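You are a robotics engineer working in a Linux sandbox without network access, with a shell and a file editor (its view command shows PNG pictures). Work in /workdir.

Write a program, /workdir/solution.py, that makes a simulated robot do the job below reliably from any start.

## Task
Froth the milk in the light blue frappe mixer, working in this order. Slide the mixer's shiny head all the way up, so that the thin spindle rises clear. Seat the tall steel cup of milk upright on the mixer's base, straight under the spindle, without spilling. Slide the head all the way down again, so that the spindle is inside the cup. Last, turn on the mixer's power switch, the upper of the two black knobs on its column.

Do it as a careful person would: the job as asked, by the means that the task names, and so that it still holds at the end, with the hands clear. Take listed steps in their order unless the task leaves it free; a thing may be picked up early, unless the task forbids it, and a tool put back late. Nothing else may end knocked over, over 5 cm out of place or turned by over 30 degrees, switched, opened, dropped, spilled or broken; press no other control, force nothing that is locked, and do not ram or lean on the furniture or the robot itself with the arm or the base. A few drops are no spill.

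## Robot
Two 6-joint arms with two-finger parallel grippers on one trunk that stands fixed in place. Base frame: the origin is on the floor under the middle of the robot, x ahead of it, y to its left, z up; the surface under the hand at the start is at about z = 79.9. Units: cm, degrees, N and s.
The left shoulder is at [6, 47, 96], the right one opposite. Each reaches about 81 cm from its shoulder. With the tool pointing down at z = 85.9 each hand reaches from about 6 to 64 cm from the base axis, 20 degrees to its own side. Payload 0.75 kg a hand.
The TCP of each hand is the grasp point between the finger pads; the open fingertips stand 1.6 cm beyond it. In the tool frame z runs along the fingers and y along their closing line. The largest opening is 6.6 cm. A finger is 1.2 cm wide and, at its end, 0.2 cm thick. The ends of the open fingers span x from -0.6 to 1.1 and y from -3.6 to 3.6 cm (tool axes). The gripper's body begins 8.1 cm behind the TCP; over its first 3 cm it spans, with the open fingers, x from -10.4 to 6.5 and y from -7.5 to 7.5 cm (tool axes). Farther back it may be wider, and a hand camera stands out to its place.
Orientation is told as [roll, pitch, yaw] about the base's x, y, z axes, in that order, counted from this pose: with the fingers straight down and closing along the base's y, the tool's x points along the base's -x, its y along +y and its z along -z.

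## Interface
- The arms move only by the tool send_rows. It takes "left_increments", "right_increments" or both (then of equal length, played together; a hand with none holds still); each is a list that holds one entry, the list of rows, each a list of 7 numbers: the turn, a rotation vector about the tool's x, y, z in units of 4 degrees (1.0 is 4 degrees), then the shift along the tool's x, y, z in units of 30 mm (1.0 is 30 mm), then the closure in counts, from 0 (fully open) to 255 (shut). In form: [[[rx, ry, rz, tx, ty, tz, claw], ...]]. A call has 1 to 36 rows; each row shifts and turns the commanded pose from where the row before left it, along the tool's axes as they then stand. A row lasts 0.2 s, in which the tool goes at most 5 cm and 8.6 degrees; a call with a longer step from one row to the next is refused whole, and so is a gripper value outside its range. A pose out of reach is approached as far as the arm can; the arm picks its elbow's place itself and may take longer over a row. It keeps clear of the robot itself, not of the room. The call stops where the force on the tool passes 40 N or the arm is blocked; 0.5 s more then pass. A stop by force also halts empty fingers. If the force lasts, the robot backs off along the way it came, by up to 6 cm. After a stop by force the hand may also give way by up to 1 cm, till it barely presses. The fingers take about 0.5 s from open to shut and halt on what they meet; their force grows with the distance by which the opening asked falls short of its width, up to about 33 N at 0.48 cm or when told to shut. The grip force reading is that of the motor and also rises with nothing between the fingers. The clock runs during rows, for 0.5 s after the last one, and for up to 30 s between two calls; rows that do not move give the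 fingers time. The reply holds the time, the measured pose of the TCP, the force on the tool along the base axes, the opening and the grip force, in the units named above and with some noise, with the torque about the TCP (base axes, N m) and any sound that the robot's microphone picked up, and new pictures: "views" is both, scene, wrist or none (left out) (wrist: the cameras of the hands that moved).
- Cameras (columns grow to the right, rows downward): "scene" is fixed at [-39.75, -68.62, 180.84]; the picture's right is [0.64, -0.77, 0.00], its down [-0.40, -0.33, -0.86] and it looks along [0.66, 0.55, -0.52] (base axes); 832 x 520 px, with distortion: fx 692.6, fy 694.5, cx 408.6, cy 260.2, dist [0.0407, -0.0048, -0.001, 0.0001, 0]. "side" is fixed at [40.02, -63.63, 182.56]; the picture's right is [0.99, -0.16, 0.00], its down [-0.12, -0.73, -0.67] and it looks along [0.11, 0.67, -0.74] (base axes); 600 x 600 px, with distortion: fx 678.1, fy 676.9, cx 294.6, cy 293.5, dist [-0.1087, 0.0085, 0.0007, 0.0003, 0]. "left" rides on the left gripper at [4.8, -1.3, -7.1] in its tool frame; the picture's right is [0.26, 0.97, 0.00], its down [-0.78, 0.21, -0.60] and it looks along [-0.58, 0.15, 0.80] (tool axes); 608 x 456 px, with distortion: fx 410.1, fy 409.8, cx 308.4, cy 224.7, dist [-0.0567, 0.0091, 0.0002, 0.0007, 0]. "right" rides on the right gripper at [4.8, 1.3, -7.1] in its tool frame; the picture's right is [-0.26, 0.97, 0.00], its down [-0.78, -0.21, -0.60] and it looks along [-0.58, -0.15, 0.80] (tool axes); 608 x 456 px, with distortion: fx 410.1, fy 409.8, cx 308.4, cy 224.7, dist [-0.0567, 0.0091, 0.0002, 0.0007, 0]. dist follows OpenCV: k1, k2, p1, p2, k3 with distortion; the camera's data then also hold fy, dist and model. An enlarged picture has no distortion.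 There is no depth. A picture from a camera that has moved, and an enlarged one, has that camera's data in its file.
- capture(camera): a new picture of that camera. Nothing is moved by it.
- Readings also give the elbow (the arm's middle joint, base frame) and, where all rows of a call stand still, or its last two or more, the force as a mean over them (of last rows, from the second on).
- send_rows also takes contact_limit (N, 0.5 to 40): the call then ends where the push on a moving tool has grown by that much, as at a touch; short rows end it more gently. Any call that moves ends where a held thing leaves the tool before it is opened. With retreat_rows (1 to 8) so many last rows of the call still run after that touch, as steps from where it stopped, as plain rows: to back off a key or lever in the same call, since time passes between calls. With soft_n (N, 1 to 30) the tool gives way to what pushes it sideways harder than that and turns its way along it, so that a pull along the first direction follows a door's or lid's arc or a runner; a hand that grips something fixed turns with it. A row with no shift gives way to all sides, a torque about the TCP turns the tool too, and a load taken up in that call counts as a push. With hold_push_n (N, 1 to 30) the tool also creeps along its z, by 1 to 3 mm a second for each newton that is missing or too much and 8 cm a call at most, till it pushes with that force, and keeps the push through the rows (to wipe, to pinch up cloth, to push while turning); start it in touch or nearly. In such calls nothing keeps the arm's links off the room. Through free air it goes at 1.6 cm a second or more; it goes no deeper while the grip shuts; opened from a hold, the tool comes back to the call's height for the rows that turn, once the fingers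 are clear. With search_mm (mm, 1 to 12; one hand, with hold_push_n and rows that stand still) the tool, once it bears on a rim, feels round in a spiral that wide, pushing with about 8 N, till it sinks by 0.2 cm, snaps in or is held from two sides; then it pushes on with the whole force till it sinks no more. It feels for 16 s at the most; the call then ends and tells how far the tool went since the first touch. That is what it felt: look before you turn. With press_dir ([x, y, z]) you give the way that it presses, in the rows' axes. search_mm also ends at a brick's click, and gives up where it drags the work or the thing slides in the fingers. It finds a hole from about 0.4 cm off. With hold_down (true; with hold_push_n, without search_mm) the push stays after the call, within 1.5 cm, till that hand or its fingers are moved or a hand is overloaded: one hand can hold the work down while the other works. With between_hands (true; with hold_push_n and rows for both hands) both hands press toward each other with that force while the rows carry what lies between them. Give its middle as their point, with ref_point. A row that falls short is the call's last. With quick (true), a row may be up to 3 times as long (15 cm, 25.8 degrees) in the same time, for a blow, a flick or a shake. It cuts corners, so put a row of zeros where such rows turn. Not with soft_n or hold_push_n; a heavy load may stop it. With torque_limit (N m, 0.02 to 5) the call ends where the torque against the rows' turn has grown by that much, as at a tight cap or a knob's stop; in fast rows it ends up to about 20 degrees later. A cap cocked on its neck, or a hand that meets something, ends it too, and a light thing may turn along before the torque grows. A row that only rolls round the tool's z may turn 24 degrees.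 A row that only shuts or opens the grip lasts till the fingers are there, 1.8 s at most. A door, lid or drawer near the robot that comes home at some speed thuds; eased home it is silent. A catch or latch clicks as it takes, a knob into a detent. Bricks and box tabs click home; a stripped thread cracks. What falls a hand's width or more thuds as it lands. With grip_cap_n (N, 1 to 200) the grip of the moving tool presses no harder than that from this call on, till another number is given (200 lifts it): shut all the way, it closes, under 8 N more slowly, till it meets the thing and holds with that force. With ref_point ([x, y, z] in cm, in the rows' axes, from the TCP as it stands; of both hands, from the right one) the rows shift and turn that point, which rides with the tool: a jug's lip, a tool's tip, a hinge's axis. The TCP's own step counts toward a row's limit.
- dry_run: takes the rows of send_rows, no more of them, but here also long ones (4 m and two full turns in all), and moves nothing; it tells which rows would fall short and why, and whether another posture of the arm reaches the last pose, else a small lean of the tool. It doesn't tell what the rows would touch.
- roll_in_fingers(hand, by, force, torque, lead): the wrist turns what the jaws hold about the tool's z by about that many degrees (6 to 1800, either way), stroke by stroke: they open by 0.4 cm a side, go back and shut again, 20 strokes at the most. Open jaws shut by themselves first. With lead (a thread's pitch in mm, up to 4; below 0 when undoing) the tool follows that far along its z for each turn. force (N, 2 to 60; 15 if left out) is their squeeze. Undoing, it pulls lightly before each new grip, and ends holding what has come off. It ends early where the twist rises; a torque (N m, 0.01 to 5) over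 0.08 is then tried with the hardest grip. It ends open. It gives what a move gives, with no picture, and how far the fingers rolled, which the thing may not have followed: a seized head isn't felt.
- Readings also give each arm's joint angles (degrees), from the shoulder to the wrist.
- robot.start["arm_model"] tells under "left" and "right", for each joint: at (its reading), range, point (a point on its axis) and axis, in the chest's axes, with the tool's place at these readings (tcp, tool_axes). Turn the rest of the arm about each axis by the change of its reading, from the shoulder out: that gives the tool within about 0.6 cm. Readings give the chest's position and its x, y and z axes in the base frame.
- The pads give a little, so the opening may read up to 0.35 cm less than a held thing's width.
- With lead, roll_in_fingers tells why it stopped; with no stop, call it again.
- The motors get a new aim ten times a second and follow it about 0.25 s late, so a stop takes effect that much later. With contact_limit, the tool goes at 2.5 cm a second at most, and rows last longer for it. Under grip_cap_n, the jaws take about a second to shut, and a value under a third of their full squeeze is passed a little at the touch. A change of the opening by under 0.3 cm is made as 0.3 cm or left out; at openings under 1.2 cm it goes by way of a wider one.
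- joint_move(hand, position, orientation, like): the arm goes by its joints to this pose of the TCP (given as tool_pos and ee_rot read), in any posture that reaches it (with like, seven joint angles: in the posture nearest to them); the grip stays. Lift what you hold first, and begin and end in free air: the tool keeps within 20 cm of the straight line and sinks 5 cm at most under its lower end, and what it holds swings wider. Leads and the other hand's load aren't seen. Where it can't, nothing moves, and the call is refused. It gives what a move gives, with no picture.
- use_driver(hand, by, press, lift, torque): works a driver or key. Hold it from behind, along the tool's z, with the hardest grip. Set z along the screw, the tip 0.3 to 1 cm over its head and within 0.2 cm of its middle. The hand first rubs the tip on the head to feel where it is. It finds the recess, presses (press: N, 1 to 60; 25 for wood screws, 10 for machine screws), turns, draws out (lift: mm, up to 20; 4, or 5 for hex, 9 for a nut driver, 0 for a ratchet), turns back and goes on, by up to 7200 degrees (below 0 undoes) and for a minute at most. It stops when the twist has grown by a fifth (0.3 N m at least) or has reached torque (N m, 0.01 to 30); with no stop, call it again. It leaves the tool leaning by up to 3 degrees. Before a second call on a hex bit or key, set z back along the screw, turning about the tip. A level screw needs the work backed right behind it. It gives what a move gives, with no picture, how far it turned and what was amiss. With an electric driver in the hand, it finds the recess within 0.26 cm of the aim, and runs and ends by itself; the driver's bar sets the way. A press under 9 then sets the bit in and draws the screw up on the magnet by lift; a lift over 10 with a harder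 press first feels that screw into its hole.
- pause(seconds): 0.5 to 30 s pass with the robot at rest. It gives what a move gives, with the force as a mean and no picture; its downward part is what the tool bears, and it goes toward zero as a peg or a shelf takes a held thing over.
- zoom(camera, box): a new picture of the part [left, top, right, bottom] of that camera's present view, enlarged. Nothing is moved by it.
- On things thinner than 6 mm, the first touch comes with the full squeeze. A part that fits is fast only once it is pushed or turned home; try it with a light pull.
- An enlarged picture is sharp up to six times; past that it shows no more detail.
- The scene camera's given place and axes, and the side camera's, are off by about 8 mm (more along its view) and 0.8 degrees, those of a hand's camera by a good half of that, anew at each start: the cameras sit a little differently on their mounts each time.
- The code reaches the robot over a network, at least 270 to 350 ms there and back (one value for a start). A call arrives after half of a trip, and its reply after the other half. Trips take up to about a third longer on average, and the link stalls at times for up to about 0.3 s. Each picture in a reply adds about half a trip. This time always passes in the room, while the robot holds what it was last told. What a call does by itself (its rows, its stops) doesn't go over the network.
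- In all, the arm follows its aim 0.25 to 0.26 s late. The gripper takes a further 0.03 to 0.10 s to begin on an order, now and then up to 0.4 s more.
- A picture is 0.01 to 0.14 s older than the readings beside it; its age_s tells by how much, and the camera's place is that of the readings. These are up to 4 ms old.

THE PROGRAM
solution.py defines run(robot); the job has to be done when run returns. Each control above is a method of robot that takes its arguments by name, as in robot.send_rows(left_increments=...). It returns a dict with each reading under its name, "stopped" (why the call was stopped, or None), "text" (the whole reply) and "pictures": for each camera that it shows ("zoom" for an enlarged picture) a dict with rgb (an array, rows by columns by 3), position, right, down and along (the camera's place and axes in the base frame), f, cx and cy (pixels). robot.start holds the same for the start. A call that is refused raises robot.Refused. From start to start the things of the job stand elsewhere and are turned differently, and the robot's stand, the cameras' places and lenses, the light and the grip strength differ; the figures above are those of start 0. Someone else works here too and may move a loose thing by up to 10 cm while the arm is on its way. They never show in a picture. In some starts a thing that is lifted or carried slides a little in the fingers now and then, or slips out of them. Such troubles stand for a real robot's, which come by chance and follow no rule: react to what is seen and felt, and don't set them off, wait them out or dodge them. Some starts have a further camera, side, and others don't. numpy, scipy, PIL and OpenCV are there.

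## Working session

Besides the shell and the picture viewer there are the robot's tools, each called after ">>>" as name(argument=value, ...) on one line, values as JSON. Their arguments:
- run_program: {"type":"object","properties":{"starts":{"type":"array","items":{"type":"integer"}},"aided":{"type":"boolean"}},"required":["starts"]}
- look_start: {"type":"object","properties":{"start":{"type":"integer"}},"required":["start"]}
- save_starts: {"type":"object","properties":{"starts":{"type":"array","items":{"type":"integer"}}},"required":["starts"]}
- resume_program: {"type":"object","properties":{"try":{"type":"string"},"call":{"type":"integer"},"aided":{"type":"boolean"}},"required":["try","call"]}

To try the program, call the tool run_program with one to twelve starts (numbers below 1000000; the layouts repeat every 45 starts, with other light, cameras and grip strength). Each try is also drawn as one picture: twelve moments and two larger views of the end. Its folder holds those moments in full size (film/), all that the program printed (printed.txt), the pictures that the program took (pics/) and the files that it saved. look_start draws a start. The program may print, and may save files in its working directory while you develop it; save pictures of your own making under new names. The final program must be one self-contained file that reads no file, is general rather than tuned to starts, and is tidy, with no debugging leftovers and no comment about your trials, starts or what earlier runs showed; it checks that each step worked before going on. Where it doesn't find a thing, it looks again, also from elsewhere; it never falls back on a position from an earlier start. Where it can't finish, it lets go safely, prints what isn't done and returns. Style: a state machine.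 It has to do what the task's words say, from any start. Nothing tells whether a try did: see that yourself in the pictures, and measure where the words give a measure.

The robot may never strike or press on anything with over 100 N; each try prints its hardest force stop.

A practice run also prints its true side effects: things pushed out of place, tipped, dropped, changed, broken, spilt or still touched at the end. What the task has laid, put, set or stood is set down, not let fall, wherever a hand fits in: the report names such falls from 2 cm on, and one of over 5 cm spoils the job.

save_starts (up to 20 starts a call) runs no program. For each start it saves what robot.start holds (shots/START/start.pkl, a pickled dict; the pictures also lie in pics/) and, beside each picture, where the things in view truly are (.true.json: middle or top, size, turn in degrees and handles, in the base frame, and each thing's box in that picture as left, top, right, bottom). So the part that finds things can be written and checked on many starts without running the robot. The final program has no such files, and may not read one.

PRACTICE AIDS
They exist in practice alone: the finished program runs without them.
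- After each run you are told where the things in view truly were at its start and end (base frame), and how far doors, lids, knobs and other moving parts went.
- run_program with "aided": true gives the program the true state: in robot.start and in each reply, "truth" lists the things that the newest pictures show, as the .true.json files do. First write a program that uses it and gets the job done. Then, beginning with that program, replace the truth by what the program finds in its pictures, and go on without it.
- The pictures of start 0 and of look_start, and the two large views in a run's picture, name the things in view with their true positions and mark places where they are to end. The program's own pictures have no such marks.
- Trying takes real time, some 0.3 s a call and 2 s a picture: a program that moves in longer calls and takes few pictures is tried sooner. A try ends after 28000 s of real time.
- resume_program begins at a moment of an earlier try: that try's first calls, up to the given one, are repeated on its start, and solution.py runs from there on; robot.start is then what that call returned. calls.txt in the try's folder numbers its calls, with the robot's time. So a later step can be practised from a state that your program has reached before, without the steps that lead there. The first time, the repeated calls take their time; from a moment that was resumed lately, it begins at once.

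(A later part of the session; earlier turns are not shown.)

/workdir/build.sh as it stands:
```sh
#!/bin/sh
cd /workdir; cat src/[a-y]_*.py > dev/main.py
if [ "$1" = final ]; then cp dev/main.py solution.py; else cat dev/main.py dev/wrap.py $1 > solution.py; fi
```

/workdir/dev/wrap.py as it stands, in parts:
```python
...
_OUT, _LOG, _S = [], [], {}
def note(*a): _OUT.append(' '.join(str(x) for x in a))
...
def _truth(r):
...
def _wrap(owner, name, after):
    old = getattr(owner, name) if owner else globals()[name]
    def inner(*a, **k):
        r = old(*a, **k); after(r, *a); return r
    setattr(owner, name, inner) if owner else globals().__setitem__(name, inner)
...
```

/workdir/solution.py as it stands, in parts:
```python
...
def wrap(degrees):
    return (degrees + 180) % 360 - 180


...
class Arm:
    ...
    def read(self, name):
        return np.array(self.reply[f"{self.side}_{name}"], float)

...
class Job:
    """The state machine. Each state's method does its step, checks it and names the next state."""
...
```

```bash
cd /workdir && cat src/b_shapes.py && cat dev/wrap.py && ls runs/060_start2028 runs/060_start2028/pics | head -80
```

```text
# ---------------------------------------------------------------------------- shapes

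# The mixer's parts as boxes (two corners) and points, with the head down.
BASE = np.array([[-8.1, -8.5, -3.0], [18.0, 8.5, 0.0]])
COLUMN = np.array([[9.0, -4.5, -1.0], [17.0, 4.5, 47.0]])
PANEL = np.array([[10.0, -12.95, 12.0], [16.0, -4.7, 26.0]])
DISPLAY = np.array([[8.9, -3.4, 42.5], [8.9, 3.4, 45.5]])
HEAD = np.array([[-5.0, -5.0, 18.5], [5.0, 5.0, 30.0]])
CARRIAGE = np.array([[0.0, -2.9, 20.0], [9.0, 2.9, 27.0]])
HANDLE = np.array([[-9.5, -4.3, 23.2], [-4.0, 4.3, 24.8]])
SPINDLE = np.array([[-0.6, -0.6, 1.0], [0.6, 0.6, 20.0]])
FIN = np.array([[-2.4, -0.6, -1.8], [-0.3, 0.6, 1.8]])
BAR = np.array([-8.7, 0.0, 24.0])
POWER_KNOB = np.array([9.75, -9.5, 22.5])
SPEED_KNOB = np.array([9.75, -9.0, 15.45])
LAMP = np.array([9.85, -6.5, 22.5])
KNOB_DISC = 8.85
HEAD_TRAVEL, KNOB_TRAVEL = 12.0, 90.0
COUNTER = -3.0
COUNTER_ABOVE_FLOOR = 80.0
CUP_HEIGHT, CUP_RADIUS, RIM_RADIUS = 11.5, 4.0, 3.31
CUP_TAPER, CUP_WEIGHT = 6.0, 3.0
HANDLE_ANGLES = np.arange(0, 360, 3)
FULL_OPENING, SHUT = 6.6, 255

# One finger, in the tool's frame, with the hand shut.
FINGER_CORNERS = np.array([[-1.14, 0.24, -1.5], [-0.1, -0.04, 1.52],
                           [0.91, -0.03, 1.52], [1.66, 1.9, -2.5]])
FINGER_HULLS = ([[-0.1, 0, 1.6], [0.9, 0, 1.6], [-2, 0.4, -4], [2.1, 3.1, -5], [-1, 4, -4], [-2, 0, -5]],
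                [[-2.2, 0.5, -3.6], [-2.6, 8, -3.6], [2.1, 8, -4], [2.1, 3.1, -5], [-2, 0, -5]])


def both_fingers(points, opening):
    one = np.asarray(points, float) + EY * opening / 2
    return one * [1, -1, 1], one


def finger_outline(eye):
    """Points on the open fingers' outline and their outward normals, in the tool's frame."""
    points, normals = [], []
    for sign, corners in zip((-1, 1), both_fingers(FINGER_CORNERS, FULL_OPENING)):
        for a, b, count in zip(corners, corners[1:], (12, 6, 12)):
            points.append(a + np.linspace(0.12, 0.88, count)[:, None] * (b - a))
            normals.append(sign * unit(np.cross(b - a, points[-1] - eye)))
    return np.vstack(points), np.vstack(normals)


def box_outline(eye, box, radius):
    """The silhouette of a box with rounded edges."""
    core = grown(box, -radius)
    points, normals = [np.zeros((0, 3))], [np.zeros((0, 3))]
    for k, a, b in itertools.product(range(3), (0, 1), (0, 1)):
        i, j = (k + 1) % 3, (k + 2) % 3
        edge = np.zeros((int(core[1, k] - core[0, k]) + 1, 3))
        edge[:, i], edge[:, j], edge[:, k] = core[a, i], core[b, j], np.linspace(*core[:, k], len(edge))
        normal = unit(np.cross(np.eye(3)[k], edge[0] - eye))
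        outward = normal[[i, j]] * [2 * a - 1, 2 * b - 1]
        if outward.prod() > 0:
            normal *= np.sign(outward[0])
            points.append(edge + radius * normal)
            normals.append(np.tile(normal, (len(edge), 1)))
    return np.vstack(points), np.vstack(normals)


def mark_outline(eye):
    """The edges of the dark knobs, lamp and display, with normals that point into them."""
    points, inward = [], []
    for centre, radius, count in ((POWER_KNOB, 1.7, 16), (SPEED_KNOB, 1.7, 16), (LAMP, 0.48, 6)):
        ring = np.roll(heading(np.arange(count) * 360 / count), 1, -1)
        points.append(centre + radius * ring)
        inward.append(-ring)
    for k, a in itertools.product((1, 2), (0, 1)):
        points.append(np.linspace(*DISPLAY, 6)[1:-1])
        points[-1][:, k] = DISPLAY[a, k]
        inward.append(np.tile((1 - 2 * a) * np.eye(3)[k], (4, 1)))
    points, inward = np.vstack(points), np.vstack(inward)
    normals = unit(np.cross(np.cross(EX, inward), points - eye))
    return points, normals * np.sign((normals * inward).sum(-1, keepdims=True))


def head_boxes(lift):
    return [box + EZ * lift for box in (HEAD, CARRIAGE, HANDLE, SPINDLE)]


def cup_box(foot):
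    return foot + np.array([[-CUP_RADIUS, -CUP_RADIUS, 0], [CUP_RADIUS, CUP_RADIUS, CUP_HEIGHT]])


def mixer_outline(eye, screens):
    """Where the eye sees the light blue paint end, leaving out what the screens (boxes) hide."""
    bodies = (BASE, COLUMN, PANEL)
    screens = [*screens, FIN + POWER_KNOB, FIN + SPEED_KNOB]
    parts = [box_outline(eye, box, radius) for box, radius in zip(bodies, (1.5, 1.5, 0.6))]
    kept = []
    for own, (points, normals) in zip((*bodies, None), (*parts, mark_outline(eye))):
        seen = np.all([ray_entry(eye, points, box) > 1 for box in screens], axis=0)
        for box in bodies:
            if box is not own:
                entry = ray_entry(eye, points + 0.3 * normals, grown(box, -0.15))
                seen &= entry > 0.98 if own is None else np.isinf(entry)
        kept.append(np.c_[points, normals][seen])
    return np.hsplit(np.vstack(kept), 2)



# ---- development wrapper
import pickle, sys, traceback
np.set_printoptions(suppress=True, linewidth=250, precision=2)
_OUT, _LOG, _S = [], [], {}
def note(*a): _OUT.append(' '.join(str(x) for x in a))
def _chain():
    f, out = sys._getframe(2), []
    while f:
        if f.f_code.co_name not in ('run', 'inner', 'send', 'follow', 'glide', '<module>') and isinstance(f.f_locals.get('self'), (Job, Arm)): out.append(f.f_code.co_name)
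        f = f.f_back
    return '<'.join(out[:2])
def _truth(r):
    T = {t['name']: t for t in r.get('truth') or []}; out = ''
    if 'M' not in _S and all(k in T for k in ('mixer cup stand', 'mixer head', 'power switch of the frappe mixer')):
        d = np.array(T['power switch of the frappe mixer']['pivot']) - T['mixer head']['handles'][0]
        _S['M'] = frame(turn(EZ, bearing(d) - bearing([18.7, -9.5])), T['mixer cup stand']['top'])
    if 'tall mixer cup' in T and 'M' in _S:
        c = T['tall mixer cup']; out += ' C%s t%s h%d' % (at(inv(_S['M']), np.array(c['centre']) + 1.65 * heading(c.get('yaw', 0)) - 5.75 * EZ).round(1), c.get('tilt'), wrap(c.get('yaw', 0) + 180 - bearing(_S['M'][:, 0])))
    if 'mixer head' in T: out += ' H%.1f' % (12 - T['mixer head']['now'])
    if 'power switch of the frappe mixer' in T: out += ' K%s' % T['power switch of the frappe mixer']['now']
    return out
def _wrap(owner, name, after):
    old = getattr(owner, name) if owner else globals()[name]
    def inner(*a, **k):
        r = old(*a, **k); after(r, *a); return r
    setattr(owner, name, inner) if owner else globals().__setitem__(name, inner)
def _sent(a):
    r = a.reply; tag = _chain()
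    _LOG.append(dict(tag=tag, side=a.side, q=a.measured, goal=a.goal, cmd=solve_joints(a.shoulder, a.command), sense=a.sense, r={k: v for k, v in r.items() if k != 'pictures'}))
    if a.mixer is None: return
    note('%5.1f' % r['t'], a.side[0], tag, a.pose[:3, 3].round(1), 'e', (a.pose - a.pose_at(a.goal))[:3, 3].round(1), 'F', a.read('contact_force').round().astype(int), 'w', a.opening, 'q', a.measured.round().astype(int), _truth(r), (r['stopped'] or '')[:150])
_send = Arm.send
def inner(self, *a, **k):
    try: _send(self, *a, **k)
    finally: _sent(self)
Arm.send = inner
def _looked(v, a, s):
    _S['n'] = _S.get('n', 0) + 1
    note('  look', _S['n'], a.side[0], len(a.sightings), 'dq', a.errors[:6].round(1), 'off', (v.pose @ inv(a.mount) - a.pose)[:3, 3].round(2))
    _LOG.append(dict(tag='view', n=_S['n'], side=a.side, pose=v.pose, pic=a.reply['pictures'][a.side], mount=a.finger_mount, w=a.opening, q=a.measured, screens=s))
_wrap(Arm, 'look', _looked)
_wrap(None, 'find_cups', lambda r, *a: note('  cups', *['%.2f %s' % x for x in r]))
_wrap(None, 'handle_votes', lambda r, *a: note('  handle', HANDLE_ANGLES[r.argmax()], '%.1f' % r.max()))
_wrap(None, 'rim_drop', lambda r, v, p, f: note('  held %.2f %.2f' % r))
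_wrap(None, 'head_lift', lambda r, *a: note('  lift %.2f %.2f' % r))
_wrap(None, 'knob_angle', lambda r, *a: note('  knob %d %d' % r))
for _s in list(State)[:-1]: _wrap(Job, _s.name.lower(), lambda r, j, _s=_s: note('==', _s.name, '->', r.name))
def body(job): job.run()
def run(robot):
    note(_truth(robot.start)); job = Job(robot)
    try: body(job)
    except Exception: print(traceback.format_exc()[-700:])
    finally:
        print([v for v in job.visits.values()], 'stops', sum(1 for e in _LOG if e.get('r', {}).get('stopped')))
        open('out.txt', 'w').write('\n'.join(' '.join(l.split()).replace('[ ', '[') for l in _OUT) + '\n'); pickle.dump(_LOG, open('log.pkl', 'wb'))
runs/060_start2028:
calls.txt
film
film.png
log.pkl
out.txt
pics
printed.txt
solution.py

runs/060_start2028/pics:
000_left.json
000_left.png
000_right.json
000_right.png
000_scene.json
000_scene.png
000_side.json
000_side.png
001_left.json
001_left.png
002_right.json
002_right.png
003_scene.json
003_scene.png
004_side.json
004_side.png
006_right.json
006_right.png
009_right.json
009_right.png
011_right.json
011_right.png
014_right.json
014_right.png
039_right.json
039_right.png
040_zoom.json
040_zoom.png
041_zoom.json
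041_zoom.png
045_left.json
045_left.png
048_left.json
048_left.png
050_left.json
050_left.png
053_left.json
053_left.png
056_left.json
056_left.png
062_left.json
062_left.png
066_left.json
066_left.png
068_left.json
068_left.png
075_left.json
075_left.png
077_left.json
077_left.png
087_right.json
087_right.png
094_right.json
094_right.png
098_right.json
098_right.png
100_right.json
100_right.png
107_right.json
107_right.png
113_right.json
113_right.png
117_right.json
117_right.png
119_right.json
119_right.png
121_right.json
121_right.png
123_right.json
```

```bash
cd /workdir && cat sl.py; ls -d runs/05* runs/06* | tr '\n' ' '; cat ed.py
```

```text
import re,glob,numpy as np
n=0; D=[]
for f in sorted(glob.glob('runs/0[2-4]*/out.txt')):
    cur=None; out=[]
    for l in open(f):
        m=re.match(r'([\d.]+) (\w) (\S+) \[([^\]]*)\] e \[([^\]]*)\].* w ([\d.]+) .*C\[([^\]]*)\] t(\d+)',l)
        if not m: continue
        tag=m[3]; p=np.array(m[4].split(),float); c=np.array(m[7].split(),float); w=float(m[6]); t=int(m[8])
        if tag.startswith('grip<carry') and w<2: cur=[]; out.append(cur); D.append(float(m[5].split()[2]))
        elif tag.startswith('grip'): cur=None
        if cur is not None and ('bring' in tag or 'carry' in tag) and not tag.startswith('settle'): cur.append((round(p[2]-c[2]-3.35*np.sin(np.radians(t)),1),w,t))
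    for c in out:
        n+=1; h=[x[0] for x in c]
        if max(h)-h[0]>0.55: print(f[5:-8],' '.join('%.1f/%.2f/%d'%(x[0]-h[0],x[1],x[2]) for x in c))
print(n,'carries; too_high pct',np.percentile(D,[10,50,90,100]))
runs/050_start2022 runs/050_start390 runs/050_start58 runs/051_start40 runs/052_start39 runs/053_start2026 runs/053_start2027 runs/053_start2028 runs/053_start2029 runs/053_start2030 runs/053_start2031 runs/053_start2032 runs/053_start2033 runs/053_start2034 runs/053_start2035 runs/053_start2036 runs/053_start2037 runs/054_start2038 runs/054_start2039 runs/054_start2040 runs/054_start2041 runs/054_start2042 runs/054_start2043 runs/054_start2044 runs/054_start2045 runs/054_start2046 runs/054_start2047 runs/054_start2048 runs/054_start2049 runs/055_start2050 runs/055_start2051 runs/055_start2052 runs/055_start2053 runs/055_start2054 runs/055_start2055 runs/055_start2056 runs/055_start2057 runs/055_start2058 runs/055_start2059 runs/055_start2060 runs/056_start2061 runs/056_start2062 runs/056_start2063 runs/056_start2064 runs/056_start2065 runs/056_start2066 runs/056_start2067 runs/056_start2068 runs/056_start2069 runs/056_start2070 runs/057_start2061 runs/058_start2061 runs/059_start2061 runs/060_start2028 runs/060_start2060 runs/060_start2061 import glob
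def sub(a,b,f=None):
    fs=[f] if f else [x for x in sorted(glob.glob('/workdir/src/*.py')) if a in open(x).read()]
    assert len(fs)==1,(len(fs),a)
    s=open(fs[0]).read(); assert s.count(a)==1,(s.count(a),a); open(fs[0],'w').write(s.replace(a,b))
def between(start,end,new):
    fs=[x for x in sorted(glob.glob('/workdir/src/*.py')) if start in open(x).read()]
    assert len(fs)==1,(len(fs),start)
    s=open(fs[0]).read(); i=s.index(start); j=s.index(end,i+1) if end else len(s); open(fs[0],'w').write(s[:i]+new+s[j:])
```

```bash
cd /workdir && python3 - <<'E'
s=open('dev/wrap.py').read()
s=s.replace("_wrap(None, 'rim_drop', lambda r, v, p, f: note('  held %.2f %.2f' % r))",
"""def _rim(r, v, p, f):
    note('  held', *['%.2f' % x for x in r]); last = [e for e in _LOG if 'r' in e][-1]
    _LOG.append(dict(tag='rim', view={**v.__dict__, 'rgb': v.rgb.astype(np.float16), 'free': v.free.astype(np.uint8)}, pinch=p, foot=f, res=r, line=_OUT[-2], truth=_truth(_S['job'].arm.reply), hand=_S['job'].arm.pose))
_wrap(None, 'rim_drop', _rim)""")
s=s.replace("job = Job(robot)\n    try","job = _S['job'] = Job(robot)\n    try")
open('dev/wrap.py','w').write(s)
E
./build.sh; python3 -c "import ast;ast.parse(open('/workdir/solution.py').read())"; df -h /workdir | tail -1; python3 sl.py | cut -c1-150 | tail -30
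```

```text
/dev/vda        252G  9.0G   73G  11% /
020_start4 0.0/0.50/1 -0.6/0.43/7 1.8/0.25/0 1.6/0.25/1 1.6/0.25/1
025_start3 0.0/0.54/5 -0.1/0.54/5 -0.2/0.54/5 -0.2/0.54/5 5.0/0.00/90
027_start22 0.0/0.67/1 -0.4/0.64/4 1.5/0.26/7
027_start22 0.0/0.48/4 -0.4/0.45/7 -0.4/0.45/7 1.4/0.26/3
028_start206 0.0/0.34/4 0.1/0.34/3 0.9/0.25/3
028_start390 0.0/0.63/1 1.5/0.42/4 1.5/0.42/4 2.1/0.38/4 0.0/0.00/74
032_start58 0.0/0.56/3 -0.1/0.53/4 2.5/0.00/0
034_start1002 0.0/0.49/4 0.0/0.49/4 1.2/0.28/5
042_start514 0.0/0.45/13 0.5/0.45/10 0.6/0.45/10 0.9/0.45/9 0.7/0.45/10 0.8/0.45/10
049_start2022 0.0/0.42/3 0.0/0.41/4 -0.1/0.41/4 -0.1/0.41/4 4.4/0.00/90
132 carries; too_high pct [-0.1   0.15  0.4   0.5 ]
```

>>> run_program(starts=[3,22,58,206,390,1002,2022,2028], aided=true)

```text
start 3: the program ran to its end; ended at 376 s after 172 calls; force stops 2, the hardest at 40 N; side effects: none; picture: runs/061_start3/film.png
truly, at the start (base frame, cm): mixer head middle [61.8, -4.3, 106.8], slid to 12.0 (shut 0.0, open 12.0); tall mixer cup middle [64.6, 11.9, 85.7], turned -58.0 degrees; mixer cup stand top [60.8, -4.4, 82.9], turned -88.0 degrees; power switch of the frappe mixer middle [70.0, -13.6, 105.4], turned to 0.0 degrees (shut 0.0, open 90.0); juicer cover middle [47.6, 51.0, 117.4], turned to 0.0 degrees (shut 0.0, open 95.0); sparkling water key middle [51.7, -47.7, 114.4], slid to -0.0 (shut 0.0, open 0.4); still water key middle [51.3, -37.7, 114.4], slid to -0.0 (shut 0.0, open 0.4); juicer start key middle [47.7, 48.3, 131.9], slid to -0.0 (shut 0.0, open 0.4); power switch of the orange juicer middle [47.3, 37.2, 131.9], turned to 90.0 degrees (shut 0.0, open 90.0); right squeezing drum middle [57.8, 44.6, 118.9], turned to -0.0 degrees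 (shut 0.0, open 360.0); left squeezing drum middle [57.3, 58.6, 118.9], turned to -0.0 degrees (shut 0.0, open 360.0); soda gas valve middle [66.9, -58.2, 113.9], turned to 0.0 degrees (shut 0.0, open 180.0); peel drawer middle [53.6, 61.4, 88.4], slid to 0.0 (shut 0.0, open 11.0); power switch of the cream whipper middle [54.0, -78.1, 99.9], turned to 90.0 degrees (shut 0.0, open 90.0); white-lidded ginseng canister middle [28.1, 80.7, 88.1], turned -88.0 degrees
truly, at the end (base frame, cm): mixer head middle [61.8, -4.3, 106.8], slid to 12.0 (shut 0.0, open 12.0); tall mixer cup middle [62.0, -3.0, 88.7], turned -141.0 degrees; power switch of the frappe mixer middle [70.0, -13.6, 105.4], turned to 89.5 degrees (shut 0.0, open 90.0); juicer cover middle [47.6, 51.0, 117.4], turned to 0.0 degrees (shut 0.0, open 95.0); sparkling water key middle [51.7, -47.7, 114.4], slid to -0.0 (shut 0.0, open 0.4); still water key middle [51.3, -37.7, 114.4], slid to -0.0 (shut 0.0, open 0.4); juicer start key middle [47.7, 48.3, 131.9], slid to -0.0 (shut 0.0, open 0.4); power switch of the orange juicer middle [47.3, 37.2, 131.9], turned to 90.0 degrees (shut 0.0, open 90.0); right squeezing drum middle [57.8, 44.6, 118.9], turned to -0.0 degrees (shut 0.0, open 360.0); left squeezing drum middle [57.3, 58.6, 118.9], turned to -0.0 degrees (shut 0.0, open 360.0); soda gas valve middle [66.9, -58.2, 113.9], turned to 0.0 degrees (shut 0.0, open 180.0); peel drawer middle [53.6, 61.4, 88.4], slid to 0.0 (shut 0.0, open 11.0); power switch of the cream whipper middle [54.0, -78.1, 99.9], turned to 90.0 degrees (shut 0.0, open 90.0); white-lidded ginseng canister middle [28.1, 80.7, 88.1], turned -88.0 degrees
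truly, parts that move: mixer head slides from 0 (shut) to 120 (open) mm: 120 at the start, -0 to 120 on the way, 120 at the end; power switch of the frappe mixer turns from 0 (shut) to 90 (open) degrees: 0 at the start, 0 to 90 on the way, 89.5 at the end; juicer cover turns from 0 (shut) to 95 (open) degrees: 0 at the start, 0 to 0 on the way, 0 at the end; sparkling water key slides from 0 (shut) to 4 (open) mm: -0 at the start, -0 to -0 on the way, -0 at the end; still water key slides from 0 (shut) to 4 (open) mm: -0 at the start, -0 to -0 on the way, -0 at the end; juicer start key slides from 0 (shut) to 4 (open) mm: -0 at the start, -0 to -0 on the way, -0 at the end; power switch of the orange juicer turns from 0 (shut) to 90 (open) degrees: 90 at the start, 90 to 90 on the way, 90 at the end; right squeezing drum turns from 0 (shut) to 360 (open) degrees: -0 at the start, -0 to -0 on the way, -0 at the end
Done: the cup is seated, the head is down and the power is on.
[1, 1, 1, 3, 2, 1, 3, 1, 0] stops 3

start 22: the program ran to its end; ended at 301 s after 122 calls; force stops 1, the hardest at 40 N; side effects: none; picture: runs/061_start22/film.png
truly, at the start (base frame, cm): mixer head middle [62.5, 3.8, 107.1], slid to 12.0 (shut 0.0, open 12.0); tall mixer cup middle [42.0, 36.8, 85.9], turned 125.0 degrees; mixer cup stand top [61.5, 3.8, 83.2], turned -92.0 degrees; power switch of the frappe mixer middle [70.0, -6.0, 105.7], turned to 0.0 degrees (shut 0.0, open 90.0); sparkling water key middle [49.2, -38.7, 114.7], slid to -0.0 (shut 0.0, open 0.4); juicer cover middle [52.4, 60.0, 117.6], turned to 0.0 degrees (shut 0.0, open 95.0); power switch of the orange juicer middle [51.0, 46.3, 132.2], turned to 90.0 degrees (shut 0.0, open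 90.0); still water key middle [49.6, -28.7, 114.7], slid to -0.0 (shut 0.0, open 0.4); juicer start key middle [52.2, 57.3, 132.2], slid to -0.0 (shut 0.0, open 0.4); power switch of the cream whipper middle [49.3, -69.2, 100.2], turned to 90.0 degrees (shut 0.0, open 90.0); cream key middle [49.4, -82.2, 108.7], slid to -0.0 (shut 0.0, open 0.4)
truly, at the end (base frame, cm): mixer head middle [62.5, 3.8, 107.1], slid to 12.0 (shut 0.0, open 12.0); tall mixer cup middle [61.3, 2.3, 88.9], turned 77.0 degrees; mixer cup stand top [61.5, 3.8, 83.2], turned -92.0 degrees; power switch of the frappe mixer middle [70.0, -6.0, 105.7], turned to 90.0 degrees (shut 0.0, open 90.0); sparkling water key middle [49.2, -38.7, 114.7], slid to -0.0 (shut 0.0, open 0.4); juicer cover middle [52.4, 60.0, 117.6], turned to 0.0 degrees (shut 0.0, open 95.0); power switch of the orange juicer middle [51.0, 46.3, 132.2], turned to 90.0 degrees (shut 0.0, open 90.0); still water key middle [49.6, -28.7, 114.7], slid to -0.0 (shut 0.0, open 0.4); juicer start key middle [52.2, 57.3, 132.2], slid to -0.0 (shut 0.0, open 0.4); power switch of the cream whipper middle [49.3, -69.2, 100.2], turned to 90.0 degrees (shut 0.0, open 90.0); cream key middle [49.4, -82.2, 108.7], slid to -0.0 (shut 0.0, open 0.4)
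truly, parts that move: mixer head slides from 0 (shut) to 120 (open) mm: 120 at the start, -0 to 120 on the way, 120 at the end; power switch of the frappe mixer turns from 0 (shut) to 90 (open) degrees: 0 at the start, 0 to 90 on the way, 90 at the end; sparkling water key slides from 0 (shut) to 4 (open) mm: -0 at the start, -0 to -0 on the way, -0 at the end; juicer cover turns from 0 (shut) to 95 (open) degrees: 0 at the start, 0 to 0 on the way, 0 at the end; power switch of the orange juicer turns from 0 (shut) to 90 (open) degrees: 90 at the start, 90 to 90 on the way, 90 at the end; still water key slides from 0 (shut) to 4 (open) mm: -0 at the start, -0 to -0 on the way, -0 at the end; juicer start key slides from 0 (shut) to 4 (open) mm: -0 at the start, -0 to -0 on the way, -0 at the end; power switch of the cream whipper turns from 0 (shut) to 90 (open) degrees: 90 at the start, 90 to 90 on the way, 90 at the end
Done: the cup is seated, the head is down and the power is on.
[1, 1, 1, 1, 2, 1, 2, 1, 0] stops 1

start 58: the program ran to its end; ended at 294 s after 130 calls; force stops 0; side effects: none; picture: runs/061_start58/film.png
truly, at the start (base frame, cm): mixer head middle [70.3, -19.0, 107.7], slid to 12.0 (shut 0.0, open 12.0); tall mixer cup middle [47.3, 3.5, 86.6], turned 27.0 degrees; mixer cup stand top [69.3, -19.1, 83.8], turned -83.0 degrees; power switch of the frappe mixer middle [79.2, -27.5, 106.3], turned to 0.0 degrees (shut 0.0, open 90.0); juicer cover middle [51.3, 34.9, 118.3], turned to 0.0 degrees (shut 0.0, open 95.0); left squeezing drum middle [60.4, 43.3, 119.8], turned to -0.0 degrees (shut 0.0, open 360.0); white-lidded ginseng canister middle [29.4, 62.8, 89.0], turned -83.0 degrees; juicer start key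 middle [51.6, 32.2, 132.8], slid to -0.0 (shut 0.0, open 0.4); still water key middle [62.7, -53.1, 115.3], slid to -0.0 (shut 0.0, open 0.4); mixer rinse key middle [47.4, 76.5, 104.0], slid to -0.0 (shut 0.0, open 0.4); right squeezing drum middle [62.0, 29.4, 119.8], turned to -0.0 degrees (shut 0.0, open 360.0); peel drawer middle [56.4, 45.9, 89.3], slid to 0.0 (shut 0.0, open 11.0); sparkling water key middle [63.9, -63.0, 115.3], slid to -0.0 (shut 0.0, open 0.4); power switch of the orange juicer middle [52.2, 21.2, 132.8], turned to 90.0 degrees (shut 0.0, open 90.0); powder door middle [47.6, 85.0, 123.9], turned to 0.0 degrees (shut 0.0, open 95.0); ginseng key middle [46.4, 84.9, 104.0], slid to -0.0 (shut 0.0, open 0.4)
truly, at the end (base frame, cm): mixer head middle [70.3, -19.0, 107.7], slid to 12.0 (shut 0.0, open 12.0); tall mixer cup middle [67.7, -18.6, 89.6], turned -15.0 degrees; mixer cup stand top [69.3, -19.1, 83.8], turned -83.0 degrees; power switch of the frappe mixer middle [79.2, -27.5, 106.3], turned to 90.0 degrees (shut 0.0, open 90.0); juicer cover middle [51.3, 34.9, 118.3], turned to 0.0 degrees (shut 0.0, open 95.0); left squeezing drum middle [60.4, 43.3, 119.8], turned to -0.0 degrees (shut 0.0, open 360.0); white-lidded ginseng canister middle [29.4, 62.8, 89.0], turned -83.0 degrees; juicer start key middle [51.6, 32.2, 132.8], slid to -0.0 (shut 0.0, open 0.4); still water key middle [62.7, -53.1, 115.3], slid to -0.0 (shut 0.0, open 0.4); mixer rinse key middle [47.4, 76.5, 104.0], slid to -0.0 (shut 0.0, open 0.4); right squeezing drum middle [62.0, 29.4, 119.8], turned to -0.0 degrees (shut 0.0, open 360.0); peel drawer middle [56.4, 45.9, 89.3], slid to 0.0 (shut 0.0, open 11.0); sparkling water key middle [63.9, -63.0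, 115.3], slid to -0.0 (shut 0.0, open 0.4); power switch of the orange juicer middle [52.2, 21.2, 132.8], turned to 90.0 degrees (shut 0.0, open 90.0); powder door middle [47.6, 85.0, 123.9], turned to 0.0 degrees (shut 0.0, open 95.0); ginseng key middle [46.4, 84.9, 104.0], slid to -0.0 (shut 0.0, open 0.4)
truly, parts that move: mixer head slides from 0 (shut) to 120 (open) mm: 120 at the start, -0 to 120 on the way, 120 at the end; power switch of the frappe mixer turns from 0 (shut) to 90 (open) degrees: 0 at the start, 0 to 90 on the way, 90 at the end; juicer cover turns from 0 (shut) to 95 (open) degrees: 0 at the start, 0 to 0 on the way, 0 at the end; left squeezing drum turns from 0 (shut) to 360 (open) degrees: -0 at the start, -0 to -0 on the way, -0 at the end; juicer start key slides from 0 (shut) to 4 (open) mm: -0 at the start, -0 to -0 on the way, -0 at the end; still water key slides from 0 (shut) to 4 (open) mm: -0 at the start, -0 to -0 on the way, -0 at the end; mixer rinse key slides from 0 (shut) to 4 (open) mm: -0 at the start, -0 to -0 on the way, -0 at the end; right squeezing drum turns from 0 (shut) to 360 (open) degrees: -0 at the start, -0 to -0 on the way, -0 at the end
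Done: the cup is seated, the head is down and the power is on.
[1, 1, 1, 2, 2, 1, 2, 1, 0] stops 0

start 206: the program ran to its end; ended at 333 s after 151 calls; force stops 0; side effects: none; picture: runs/061_start206/film.png
truly, at the start (base frame, cm): mixer head middle [70.5, -14.5, 106.7], slid to 12.0 (shut 0.0, open 12.0); tall mixer cup middle [56.6, 7.9, 85.5], turned 161.0 degrees; mixer cup stand top [69.6, -14.6, 82.8], turned -84.0 degrees; power switch of the frappe mixer middle [79.3, -23.2, 105.3], turned to 0.0 degrees (shut 0.0, open 90.0); juicer cover middle [52.6, 39.7, 117.2], turned to 0.0 degrees (shut 0.0, open 95.0); juicer start key middle [52.9, 37.0, 131.8], slid to -0.0 (shut 0.0, open 0.4); left squeezing drum middle [61.8, 48.0, 118.8], turned to -0.0 degrees (shut 0.0, open 360.0); still water key middle [62.4, -48.5, 114.3], slid to -0.0 (shut 0.0, open 0.4); white-lidded ginseng canister middle [31.2, 68.0, 88.0], turned -84.0 degrees; power switch of the orange juicer middle [53.2, 26.0, 131.8], turned to 90.0 degrees (shut 0.0, open 90.0); sparkling water key middle [63.4, -58.4, 114.3], slid to -0.0 (shut 0.0, open 0.4); right squeezing drum middle [63.2, 34.0, 118.8], turned to -0.0 degrees (shut 0.0, open 360.0); peel drawer middle [57.9, 50.6, 88.2], slid to 0.0 (shut 0.0, open 11.0); mixer rinse key middle [49.5, 81.4, 103.0], slid to -0.0 (shut 0.0, open 0.4)
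truly, at the end (base frame, cm): mixer head middle [70.5, -14.5, 106.7], slid to 12.0 (shut 0.0, open 12.0); tall mixer cup middle [70.9, -15.6, 88.5], turned 143.0 degrees; mixer cup stand top [69.6, -14.6, 82.8], turned -84.0 degrees; power switch of the frappe mixer middle [79.3, -23.2, 105.3], turned to 90.0 degrees (shut 0.0, open 90.0); juicer cover middle [52.6, 39.7, 117.2], turned to 0.0 degrees (shut 0.0, open 95.0); juicer start key middle [52.9, 37.0, 131.8], slid to -0.0 (shut 0.0, open 0.4); left squeezing drum middle [61.8, 48.0, 118.8], turned to -0.0 degrees (shut 0.0, open 360.0); still water key middle [62.4, -48.5, 114.3], slid to -0.0 (shut 0.0, open 0.4); power switch of the orange juicer middle [53.2, 26.0, 131.8], turned to 90.0 degrees (shut 0.0, open 90.0); white-lidded ginseng canister middle [31.2, 68.0, 88.0], turned -84.0 degrees; sparkling water key middle [63.4, -58.4, 114.3], slid to -0.0 (shut 0.0, open 0.4); right squeezing drum middle [63.2, 34.0, 118.8], turned to -0.0 degrees (shut 0.0, open 360.0); peel drawer middle [57.9, 50.6, 88.2], slid to 0.0 (shut 0.0, open 11.0); mixer rinse key middle [49.5, 81.4, 103.0], slid to -0.0 (shut 0.0, open 0.4)
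truly, parts that move: mixer head slides from 0 (shut) to 120 (open) mm: 120 at the start, -0 to 120 on the way, 120 at the end; power switch of the frappe mixer turns from 0 (shut) to 90 (open) degrees: 0 at the start, 0 to 90 on the way, 90 at the end; juicer cover turns from 0 (shut) to 95 (open) degrees: 0 at the start, 0 to 0 on the way, 0 at the end; juicer start key slides from 0 (shut) to 4 (open) mm: -0 at the start, -0 to -0 on the way, -0 at the end; left squeezing drum turns from 0 (shut) to 360 (open) degrees: -0 at the start, -0 to -0 on the way, -0 at the end; still water key slides from 0 (shut) to 4 (open) mm: -0 at the start, -0 to -0 on the way, -0 at the end; power switch of the orange juicer turns from 0 (shut) to 90 (open) degrees: 90 at the start, 90 to 90 on the way, 90 at the end; sparkling water key slides from 0 (shut) to 4 (open) mm: -0 at the start, -0 to -0 on the way, -0 at the end
Done: the cup is seated, the head is down and the power is on.
[1, 1, 1, 3, 2, 1, 2, 1, 0] stops 0

start 390: the program ran to its end; ended at 330 s after 146 calls; force stops 0; side effects: none; picture: runs/061_start390/film.png
truly, at the start (base frame, cm): mixer head middle [65.0, -15.9, 106.6], slid to 12.0 (shut 0.0, open 12.0); tall mixer cup middle [51.1, 11.3, 85.5], turned 36.0 degrees; mixer cup stand top [64.0, -15.9, 82.8], turned -89.0 degrees; power switch of the frappe mixer middle [73.1, -25.2, 105.2], turned to 0.0 degrees (shut 0.0, open 90.0); juicer cover middle [51.3, 39.5, 117.2], turned to 0.0 degrees (shut 0.0, open 95.0); still water key middle [54.3, -49.2, 114.2], slid to -0.0 (shut 0.0, open 0.4); sparkling water key middle [54.5, -59.2, 114.2], slid to -0.0 (shut 0.0, open 0.4); juicer start key middle [51.3, 36.8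, 131.8], slid to -0.0 (shut 0.0, open 0.4); left squeezing drum middle [61.1, 47.0, 118.8], turned to -0.0 degrees (shut 0.0, open 360.0); power switch of the orange juicer middle [50.8, 25.8, 131.8], turned to 90.0 degrees (shut 0.0, open 90.0); right squeezing drum middle [61.4, 33.0, 118.8], turned to -0.0 degrees (shut 0.0, open 360.0); white-lidded ginseng canister middle [32.1, 69.4, 87.9], turned -89.0 degrees; peel drawer middle [57.4, 49.9, 88.2], slid to 0.0 (shut 0.0, open 11.0); mixer rinse key middle [51.3, 81.3, 103.0], slid to -0.0 (shut 0.0, open 0.4)
truly, at the end (base frame, cm): mixer head middle [65.0, -15.9, 106.6], slid to 12.0 (shut 0.0, open 12.0); tall mixer cup middle [62.6, -15.4, 88.5], turned -23.0 degrees; mixer cup stand top [64.0, -15.9, 82.8], turned -89.0 degrees; power switch of the frappe mixer middle [73.1, -25.2, 105.2], turned to 90.0 degrees (shut 0.0, open 90.0); juicer cover middle [51.3, 39.5, 117.2], turned to 0.0 degrees (shut 0.0, open 95.0); still water key middle [54.3, -49.2, 114.2], slid to -0.0 (shut 0.0, open 0.4); sparkling water key middle [54.5, -59.2, 114.2], slid to -0.0 (shut 0.0, open 0.4); juicer start key middle [51.3, 36.8, 131.8], slid to -0.0 (shut 0.0, open 0.4); left squeezing drum middle [61.1, 47.0, 118.8], turned to -0.0 degrees (shut 0.0, open 360.0); power switch of the orange juicer middle [50.8, 25.8, 131.8], turned to 90.0 degrees (shut 0.0, open 90.0); right squeezing drum middle [61.4, 33.0, 118.8], turned to -0.0 degrees (shut 0.0, open 360.0); white-lidded ginseng canister middle [32.1, 69.4, 87.9], turned -89.0 degrees; peel drawer middle [57.4, 49.9, 88.2], slid to 0.0 (shut 0.0, open 11.0); mixer rinse key middle [51.3, 81.3, 103.0], slid to -0.0 (shut 0.0, open 0.4)
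truly, parts that move: mixer head slides from 0 (shut) to 120 (open) mm: 120 at the start, -0 to 120 on the way, 120 at the end; power switch of the frappe mixer turns from 0 (shut) to 90 (open) degrees: 0 at the start, 0 to 90 on the way, 90 at the end; juicer cover turns from 0 (shut) to 95 (open) degrees: 0 at the start, 0 to 0 on the way, 0 at the end; still water key slides from 0 (shut) to 4 (open) mm: -0 at the start, -0 to -0 on the way, -0 at the end; sparkling water key slides from 0 (shut) to 4 (open) mm: -0 at the start, -0 to -0 on the way, -0 at the end; juicer start key slides from 0 (shut) to 4 (open) mm: -0 at the start, -0 to -0 on the way, -0 at the end; left squeezing drum turns from 0 (shut) to 360 (open) degrees: -0 at the start, -0 to -0 on the way, -0 at the end; power switch of the orange juicer turns from 0 (shut) to 90 (open) degrees: 90 at the start, 90 to 90 on the way, 90 at the end
Done: the cup is seated, the head is down and the power is on.
[1, 1, 1, 2, 2, 1, 2, 1, 0] stops 0

start 1002: the program ran to its end; ended at 308 s after 133 calls; force stops 1, the hardest at 40 N; side effects: none; picture: runs/061_start1002/film.png
truly, at the start (base frame, cm): mixer head middle [67.7, -10.2, 107.8], slid to 12.0 (shut 0.0, open 12.0); tall mixer cup middle [67.9, 15.4, 86.6], turned 1.0 degrees; mixer cup stand top [66.7, -10.3, 83.9], turned -86.0 degrees; power switch of the frappe mixer middle [76.2, -19.2, 106.4], turned to 0.0 degrees (shut 0.0, open 90.0); juicer cover middle [51.7, 44.6, 118.4], turned to 0.0 degrees (shut 0.0, open 95.0); juicer start key middle [51.9, 41.9, 132.9], slid to -0.0 (shut 0.0, open 0.4); still water key middle [58.4, -43.9, 115.4], slid to -0.0 (shut 0.0, open 0.4); sparkling water key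 middle [59.0, -53.9, 115.4], slid to -0.0 (shut 0.0, open 0.4); left squeezing drum middle [61.2, 52.5, 119.9], turned to -0.0 degrees (shut 0.0, open 360.0); power switch of the orange juicer middle [51.8, 30.8, 132.9], turned to 90.0 degrees (shut 0.0, open 90.0); right squeezing drum middle [62.1, 38.5, 119.9], turned to -0.0 degrees (shut 0.0, open 360.0); white-lidded ginseng canister middle [31.3, 73.6, 89.1], turned -86.0 degrees; peel drawer middle [57.4, 55.2, 89.4], slid to 0.0 (shut 0.0, open 11.0)
truly, at the end (base frame, cm): mixer head middle [67.7, -10.2, 107.8], slid to 12.0 (shut 0.0, open 12.0); tall mixer cup middle [65.9, -8.9, 89.6], turned -47.0 degrees; mixer cup stand top [66.7, -10.3, 83.9], turned -86.0 degrees; power switch of the frappe mixer middle [76.2, -19.2, 106.4], turned to 90.0 degrees (shut 0.0, open 90.0); juicer cover middle [51.7, 44.6, 118.4], turned to 0.0 degrees (shut 0.0, open 95.0); juicer start key middle [51.9, 41.9, 132.9], slid to -0.0 (shut 0.0, open 0.4); still water key middle [58.4, -43.9, 115.4], slid to -0.0 (shut 0.0, open 0.4); sparkling water key middle [59.0, -53.9, 115.4], slid to -0.0 (shut 0.0, open 0.4); power switch of the orange juicer middle [51.8, 30.8, 132.9], turned to 90.0 degrees (shut 0.0, open 90.0); left squeezing drum middle [61.2, 52.5, 119.9], turned to -0.0 degrees (shut 0.0, open 360.0); right squeezing drum middle [62.1, 38.5, 119.9], turned to -0.0 degrees (shut 0.0, open 360.0); white-lidded ginseng canister middle [31.3, 73.6, 89.1], turned -86.0 degrees; peel drawer middle [57.4, 55.2, 89.4], slid to 0.0 (shut 0.0, open 11.0)
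truly, parts that move: mixer head slides from 0 (shut) to 120 (open) mm: 120 at the start, -0 to 120 on the way, 120 at the end; power switch of the frappe mixer turns from 0 (shut) to 90 (open) degrees: 0 at the start, 0 to 90 on the way, 90 at the end; juicer cover turns from 0 (shut) to 95 (open) degrees: 0 at the start, 0 to 0 on the way, 0 at the end; juicer start key slides from 0 (shut) to 4 (open) mm: -0 at the start, -0 to -0 on the way, -0 at the end; still water key slides from 0 (shut) to 4 (open) mm: -0 at the start, -0 to -0 on the way, -0 at the end; sparkling water key slides from 0 (shut) to 4 (open) mm: -0 at the start, -0 to -0 on the way, -0 at the end; left squeezing drum turns from 0 (shut) to 360 (open) degrees: -0 at the start, -0 to -0 on the way, -0 at the end; power switch of the orange juicer turns from 0 (shut) to 90 (open) degrees: 90 at the start, 90 to 90 on the way, 90 at the end
Done: the cup is seated, the head is down and the power is on.
[1, 1, 1, 2, 2, 1, 2, 1, 0] stops 1

start 2022: the program ran to its end; ended at 381 s after 161 calls; force stops 0; side effects: none; picture: runs/061_start2022/film.png
truly, at the start (base frame, cm): mixer head middle [66.0, -4.3, 106.6], slid to 12.0 (shut 0.0, open 12.0); tall mixer cup middle [59.5, 11.9, 85.5], turned 115.0 degrees; mixer cup stand top [65.0, -4.3, 82.8], turned -86.0 degrees; power switch of the frappe mixer middle [74.5, -13.2, 105.3], turned to 0.0 degrees (shut 0.0, open 90.0); juicer cover middle [49.6, 50.4, 117.2], turned to 0.0 degrees (shut 0.0, open 95.0); juicer start key middle [49.7, 47.7, 131.8], slid to -0.0 (shut 0.0, open 0.4); power switch of the orange juicer middle [49.8, 36.7, 131.8], turned to 90.0 degrees (shut 0.0, open 90.0); sparkling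 water key middle [57.6, -48.0, 114.3], slid to -0.0 (shut 0.0, open 0.4); still water key middle [56.9, -38.0, 114.3], slid to -0.0 (shut 0.0, open 0.4); right squeezing drum middle [60.0, 44.4, 118.8], turned to -0.0 degrees (shut 0.0, open 360.0); left squeezing drum middle [59.0, 58.4, 118.8], turned to -0.0 degrees (shut 0.0, open 360.0); peel drawer middle [55.2, 61.1, 88.2], slid to 0.0 (shut 0.0, open 11.0); white-lidded ginseng canister middle [28.9, 79.3, 88.0], turned -86.0 degrees
truly, at the end (base frame, cm): mixer head middle [66.0, -4.3, 106.6], slid to 12.0 (shut 0.0, open 12.0); tall mixer cup middle [65.8, -5.9, 88.5], turned 110.0 degrees; mixer cup stand top [65.0, -4.3, 82.8], turned -86.0 degrees; power switch of the frappe mixer middle [74.5, -13.2, 105.3], turned to 90.0 degrees (shut 0.0, open 90.0); juicer cover middle [49.6, 50.4, 117.2], turned to 0.0 degrees (shut 0.0, open 95.0); juicer start key middle [49.7, 47.7, 131.8], slid to -0.0 (shut 0.0, open 0.4); power switch of the orange juicer middle [49.8, 36.7, 131.8], turned to 90.0 degrees (shut 0.0, open 90.0); sparkling water key middle [57.6, -48.0, 114.3], slid to -0.0 (shut 0.0, open 0.4); still water key middle [56.9, -38.0, 114.3], slid to -0.0 (shut 0.0, open 0.4); right squeezing drum middle [60.0, 44.4, 118.8], turned to -0.0 degrees (shut 0.0, open 360.0); left squeezing drum middle [59.0, 58.4, 118.8], turned to -0.0 degrees (shut 0.0, open 360.0); peel drawer middle [55.2, 61.1, 88.2], slid to 0.0 (shut 0.0, open 11.0); white-lidded ginseng canister middle [28.9, 79.3, 88.0], turned -86.0 degrees
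truly, parts that move: mixer head slides from 0 (shut) to 120 (open) mm: 120 at the start, -0 to 120 on the way, 120 at the end; power switch of the frappe mixer turns from 0 (shut) to 90 (open) degrees: 0 at the start, 0 to 90 on the way, 90 at the end; juicer cover turns from 0 (shut) to 95 (open) degrees: 0 at the start, 0 to 0 on the way, 0 at the end; juicer start key slides from 0 (shut) to 4 (open) mm: -0 at the start, -0 to -0 on the way, -0 at the end; power switch of the orange juicer turns from 0 (shut) to 90 (open) degrees: 90 at the start, 90 to 90 on the way, 90 at the end; sparkling water key slides from 0 (shut) to 4 (open) mm: -0 at the start, -0 to -0 on the way, -0 at the end; still water key slides from 0 (shut) to 4 (open) mm: -0 at the start, -0 to -0 on the way, -0 at the end; right squeezing drum turns from 0 (shut) to 360 (open) degrees: -0 at the start, -0 to -0 on the way, -0 at the end
Done: the cup is seated, the head is down and the power is on.
[1, 2, 1, 2, 2, 1, 2, 1, 0] stops 0

start 2028: the program ran to its end; ended at 428 s after 204 calls; force stops 14, the hardest at 40 N; side effects: none; picture: runs/061_start2028/film.png
truly, at the start (base frame, cm): mixer head middle [61.8, -4.3, 107.5], slid to 12.0 (shut 0.0, open 12.0); tall mixer cup middle [64.6, 11.9, 86.4], turned -58.0 degrees; mixer cup stand top [60.8, -4.4, 83.6], turned -88.0 degrees; power switch of the frappe mixer middle [70.0, -13.6, 106.1], turned to 0.0 degrees (shut 0.0, open 90.0); juicer cover middle [47.6, 51.0, 118.1], turned to 0.0 degrees (shut 0.0, open 95.0); sparkling water key middle [51.7, -47.7, 115.1], slid to -0.0 (shut 0.0, open 0.4); still water key middle [51.3, -37.7, 115.1], slid to -0.0 (shut 0.0, open 0.4); juicer start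 key middle [47.7, 48.3, 132.6], slid to -0.0 (shut 0.0, open 0.4); power switch of the orange juicer middle [47.3, 37.2, 132.6], turned to 90.0 degrees (shut 0.0, open 90.0); right squeezing drum middle [57.8, 44.6, 119.6], turned to -0.0 degrees (shut 0.0, open 360.0); left squeezing drum middle [57.3, 58.6, 119.6], turned to -0.0 degrees (shut 0.0, open 360.0); peel drawer middle [53.6, 61.4, 89.1], slid to 0.0 (shut 0.0, open 11.0); power switch of the cream whipper middle [54.0, -78.1, 100.6], turned to 90.0 degrees (shut 0.0, open 90.0); white-lidded ginseng canister middle [28.1, 80.7, 88.8], turned -88.0 degrees
truly, at the end (base frame, cm): mixer head middle [61.8, -4.3, 119.5], slid to 0.0 (shut 0.0, open 12.0); tall mixer cup middle [74.1, 11.0, 86.5], turned -119.0 degrees; mixer cup stand top [60.8, -4.4, 83.6], turned -88.0 degrees; power switch of the frappe mixer middle [70.0, -13.6, 106.1], turned to 0.0 degrees (shut 0.0, open 90.0); juicer cover middle [47.6, 51.0, 118.1], turned to 0.0 degrees (shut 0.0, open 95.0); sparkling water key middle [51.7, -47.7, 115.1], slid to -0.0 (shut 0.0, open 0.4); still water key middle [51.3, -37.7, 115.1], slid to -0.0 (shut 0.0, open 0.4); juicer start key middle [47.7, 48.3, 132.6], slid to -0.0 (shut 0.0, open 0.4); power switch of the orange juicer middle [47.3, 37.2, 132.6], turned to 90.0 degrees (shut 0.0, open 90.0); right squeezing drum middle [57.8, 44.6, 119.6], turned to -0.0 degrees (shut 0.0, open 360.0); left squeezing drum middle [57.3, 58.6, 119.6], turned to -0.0 degrees (shut 0.0, open 360.0); peel drawer middle [53.6, 61.4, 89.1], slid to 0.0 (shut 0.0, open 11.0); power switch of the cream whipper middle [54.0, -78.1, 100.6], turned to 90.0 degrees (shut 0.0, open 90.0); white-lidded ginseng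 canister middle [28.1, 80.7, 88.8], turned -88.0 degrees
truly, parts that move: mixer head slides from 0 (shut) to 120 (open) mm: 120 at the start, -0 to 120 on the way, 0 at the end; power switch of the frappe mixer turns from 0 (shut) to 90 (open) degrees: 0 at the start, 0 to 0 on the way, 0 at the end; juicer cover turns from 0 (shut) to 95 (open) degrees: 0 at the start, 0 to 0 on the way, 0 at the end; sparkling water key slides from 0 (shut) to 4 (open) mm: -0 at the start, -0 to -0 on the way, -0 at the end; still water key slides from 0 (shut) to 4 (open) mm: -0 at the start, -0 to -0 on the way, -0 at the end; juicer start key slides from 0 (shut) to 4 (open) mm: -0 at the start, -0 to -0 on the way, -0 at the end; power switch of the orange juicer turns from 0 (shut) to 90 (open) degrees: 90 at the start, 90 to 90 on the way, 90 at the end; right squeezing drum turns from 0 (shut) to 360 (open) degrees: -0 at the start, -0 to -0 on the way, -0 at the end
Could not put the cup on the base: the cup is out of reach. Not done: put the cup on the base, seat the cup under the spindle, lower the head, turn on the power, let the milk froth.
[1, 1, 1, 9, 0, 0, 0, 0, 0] stops 14
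```

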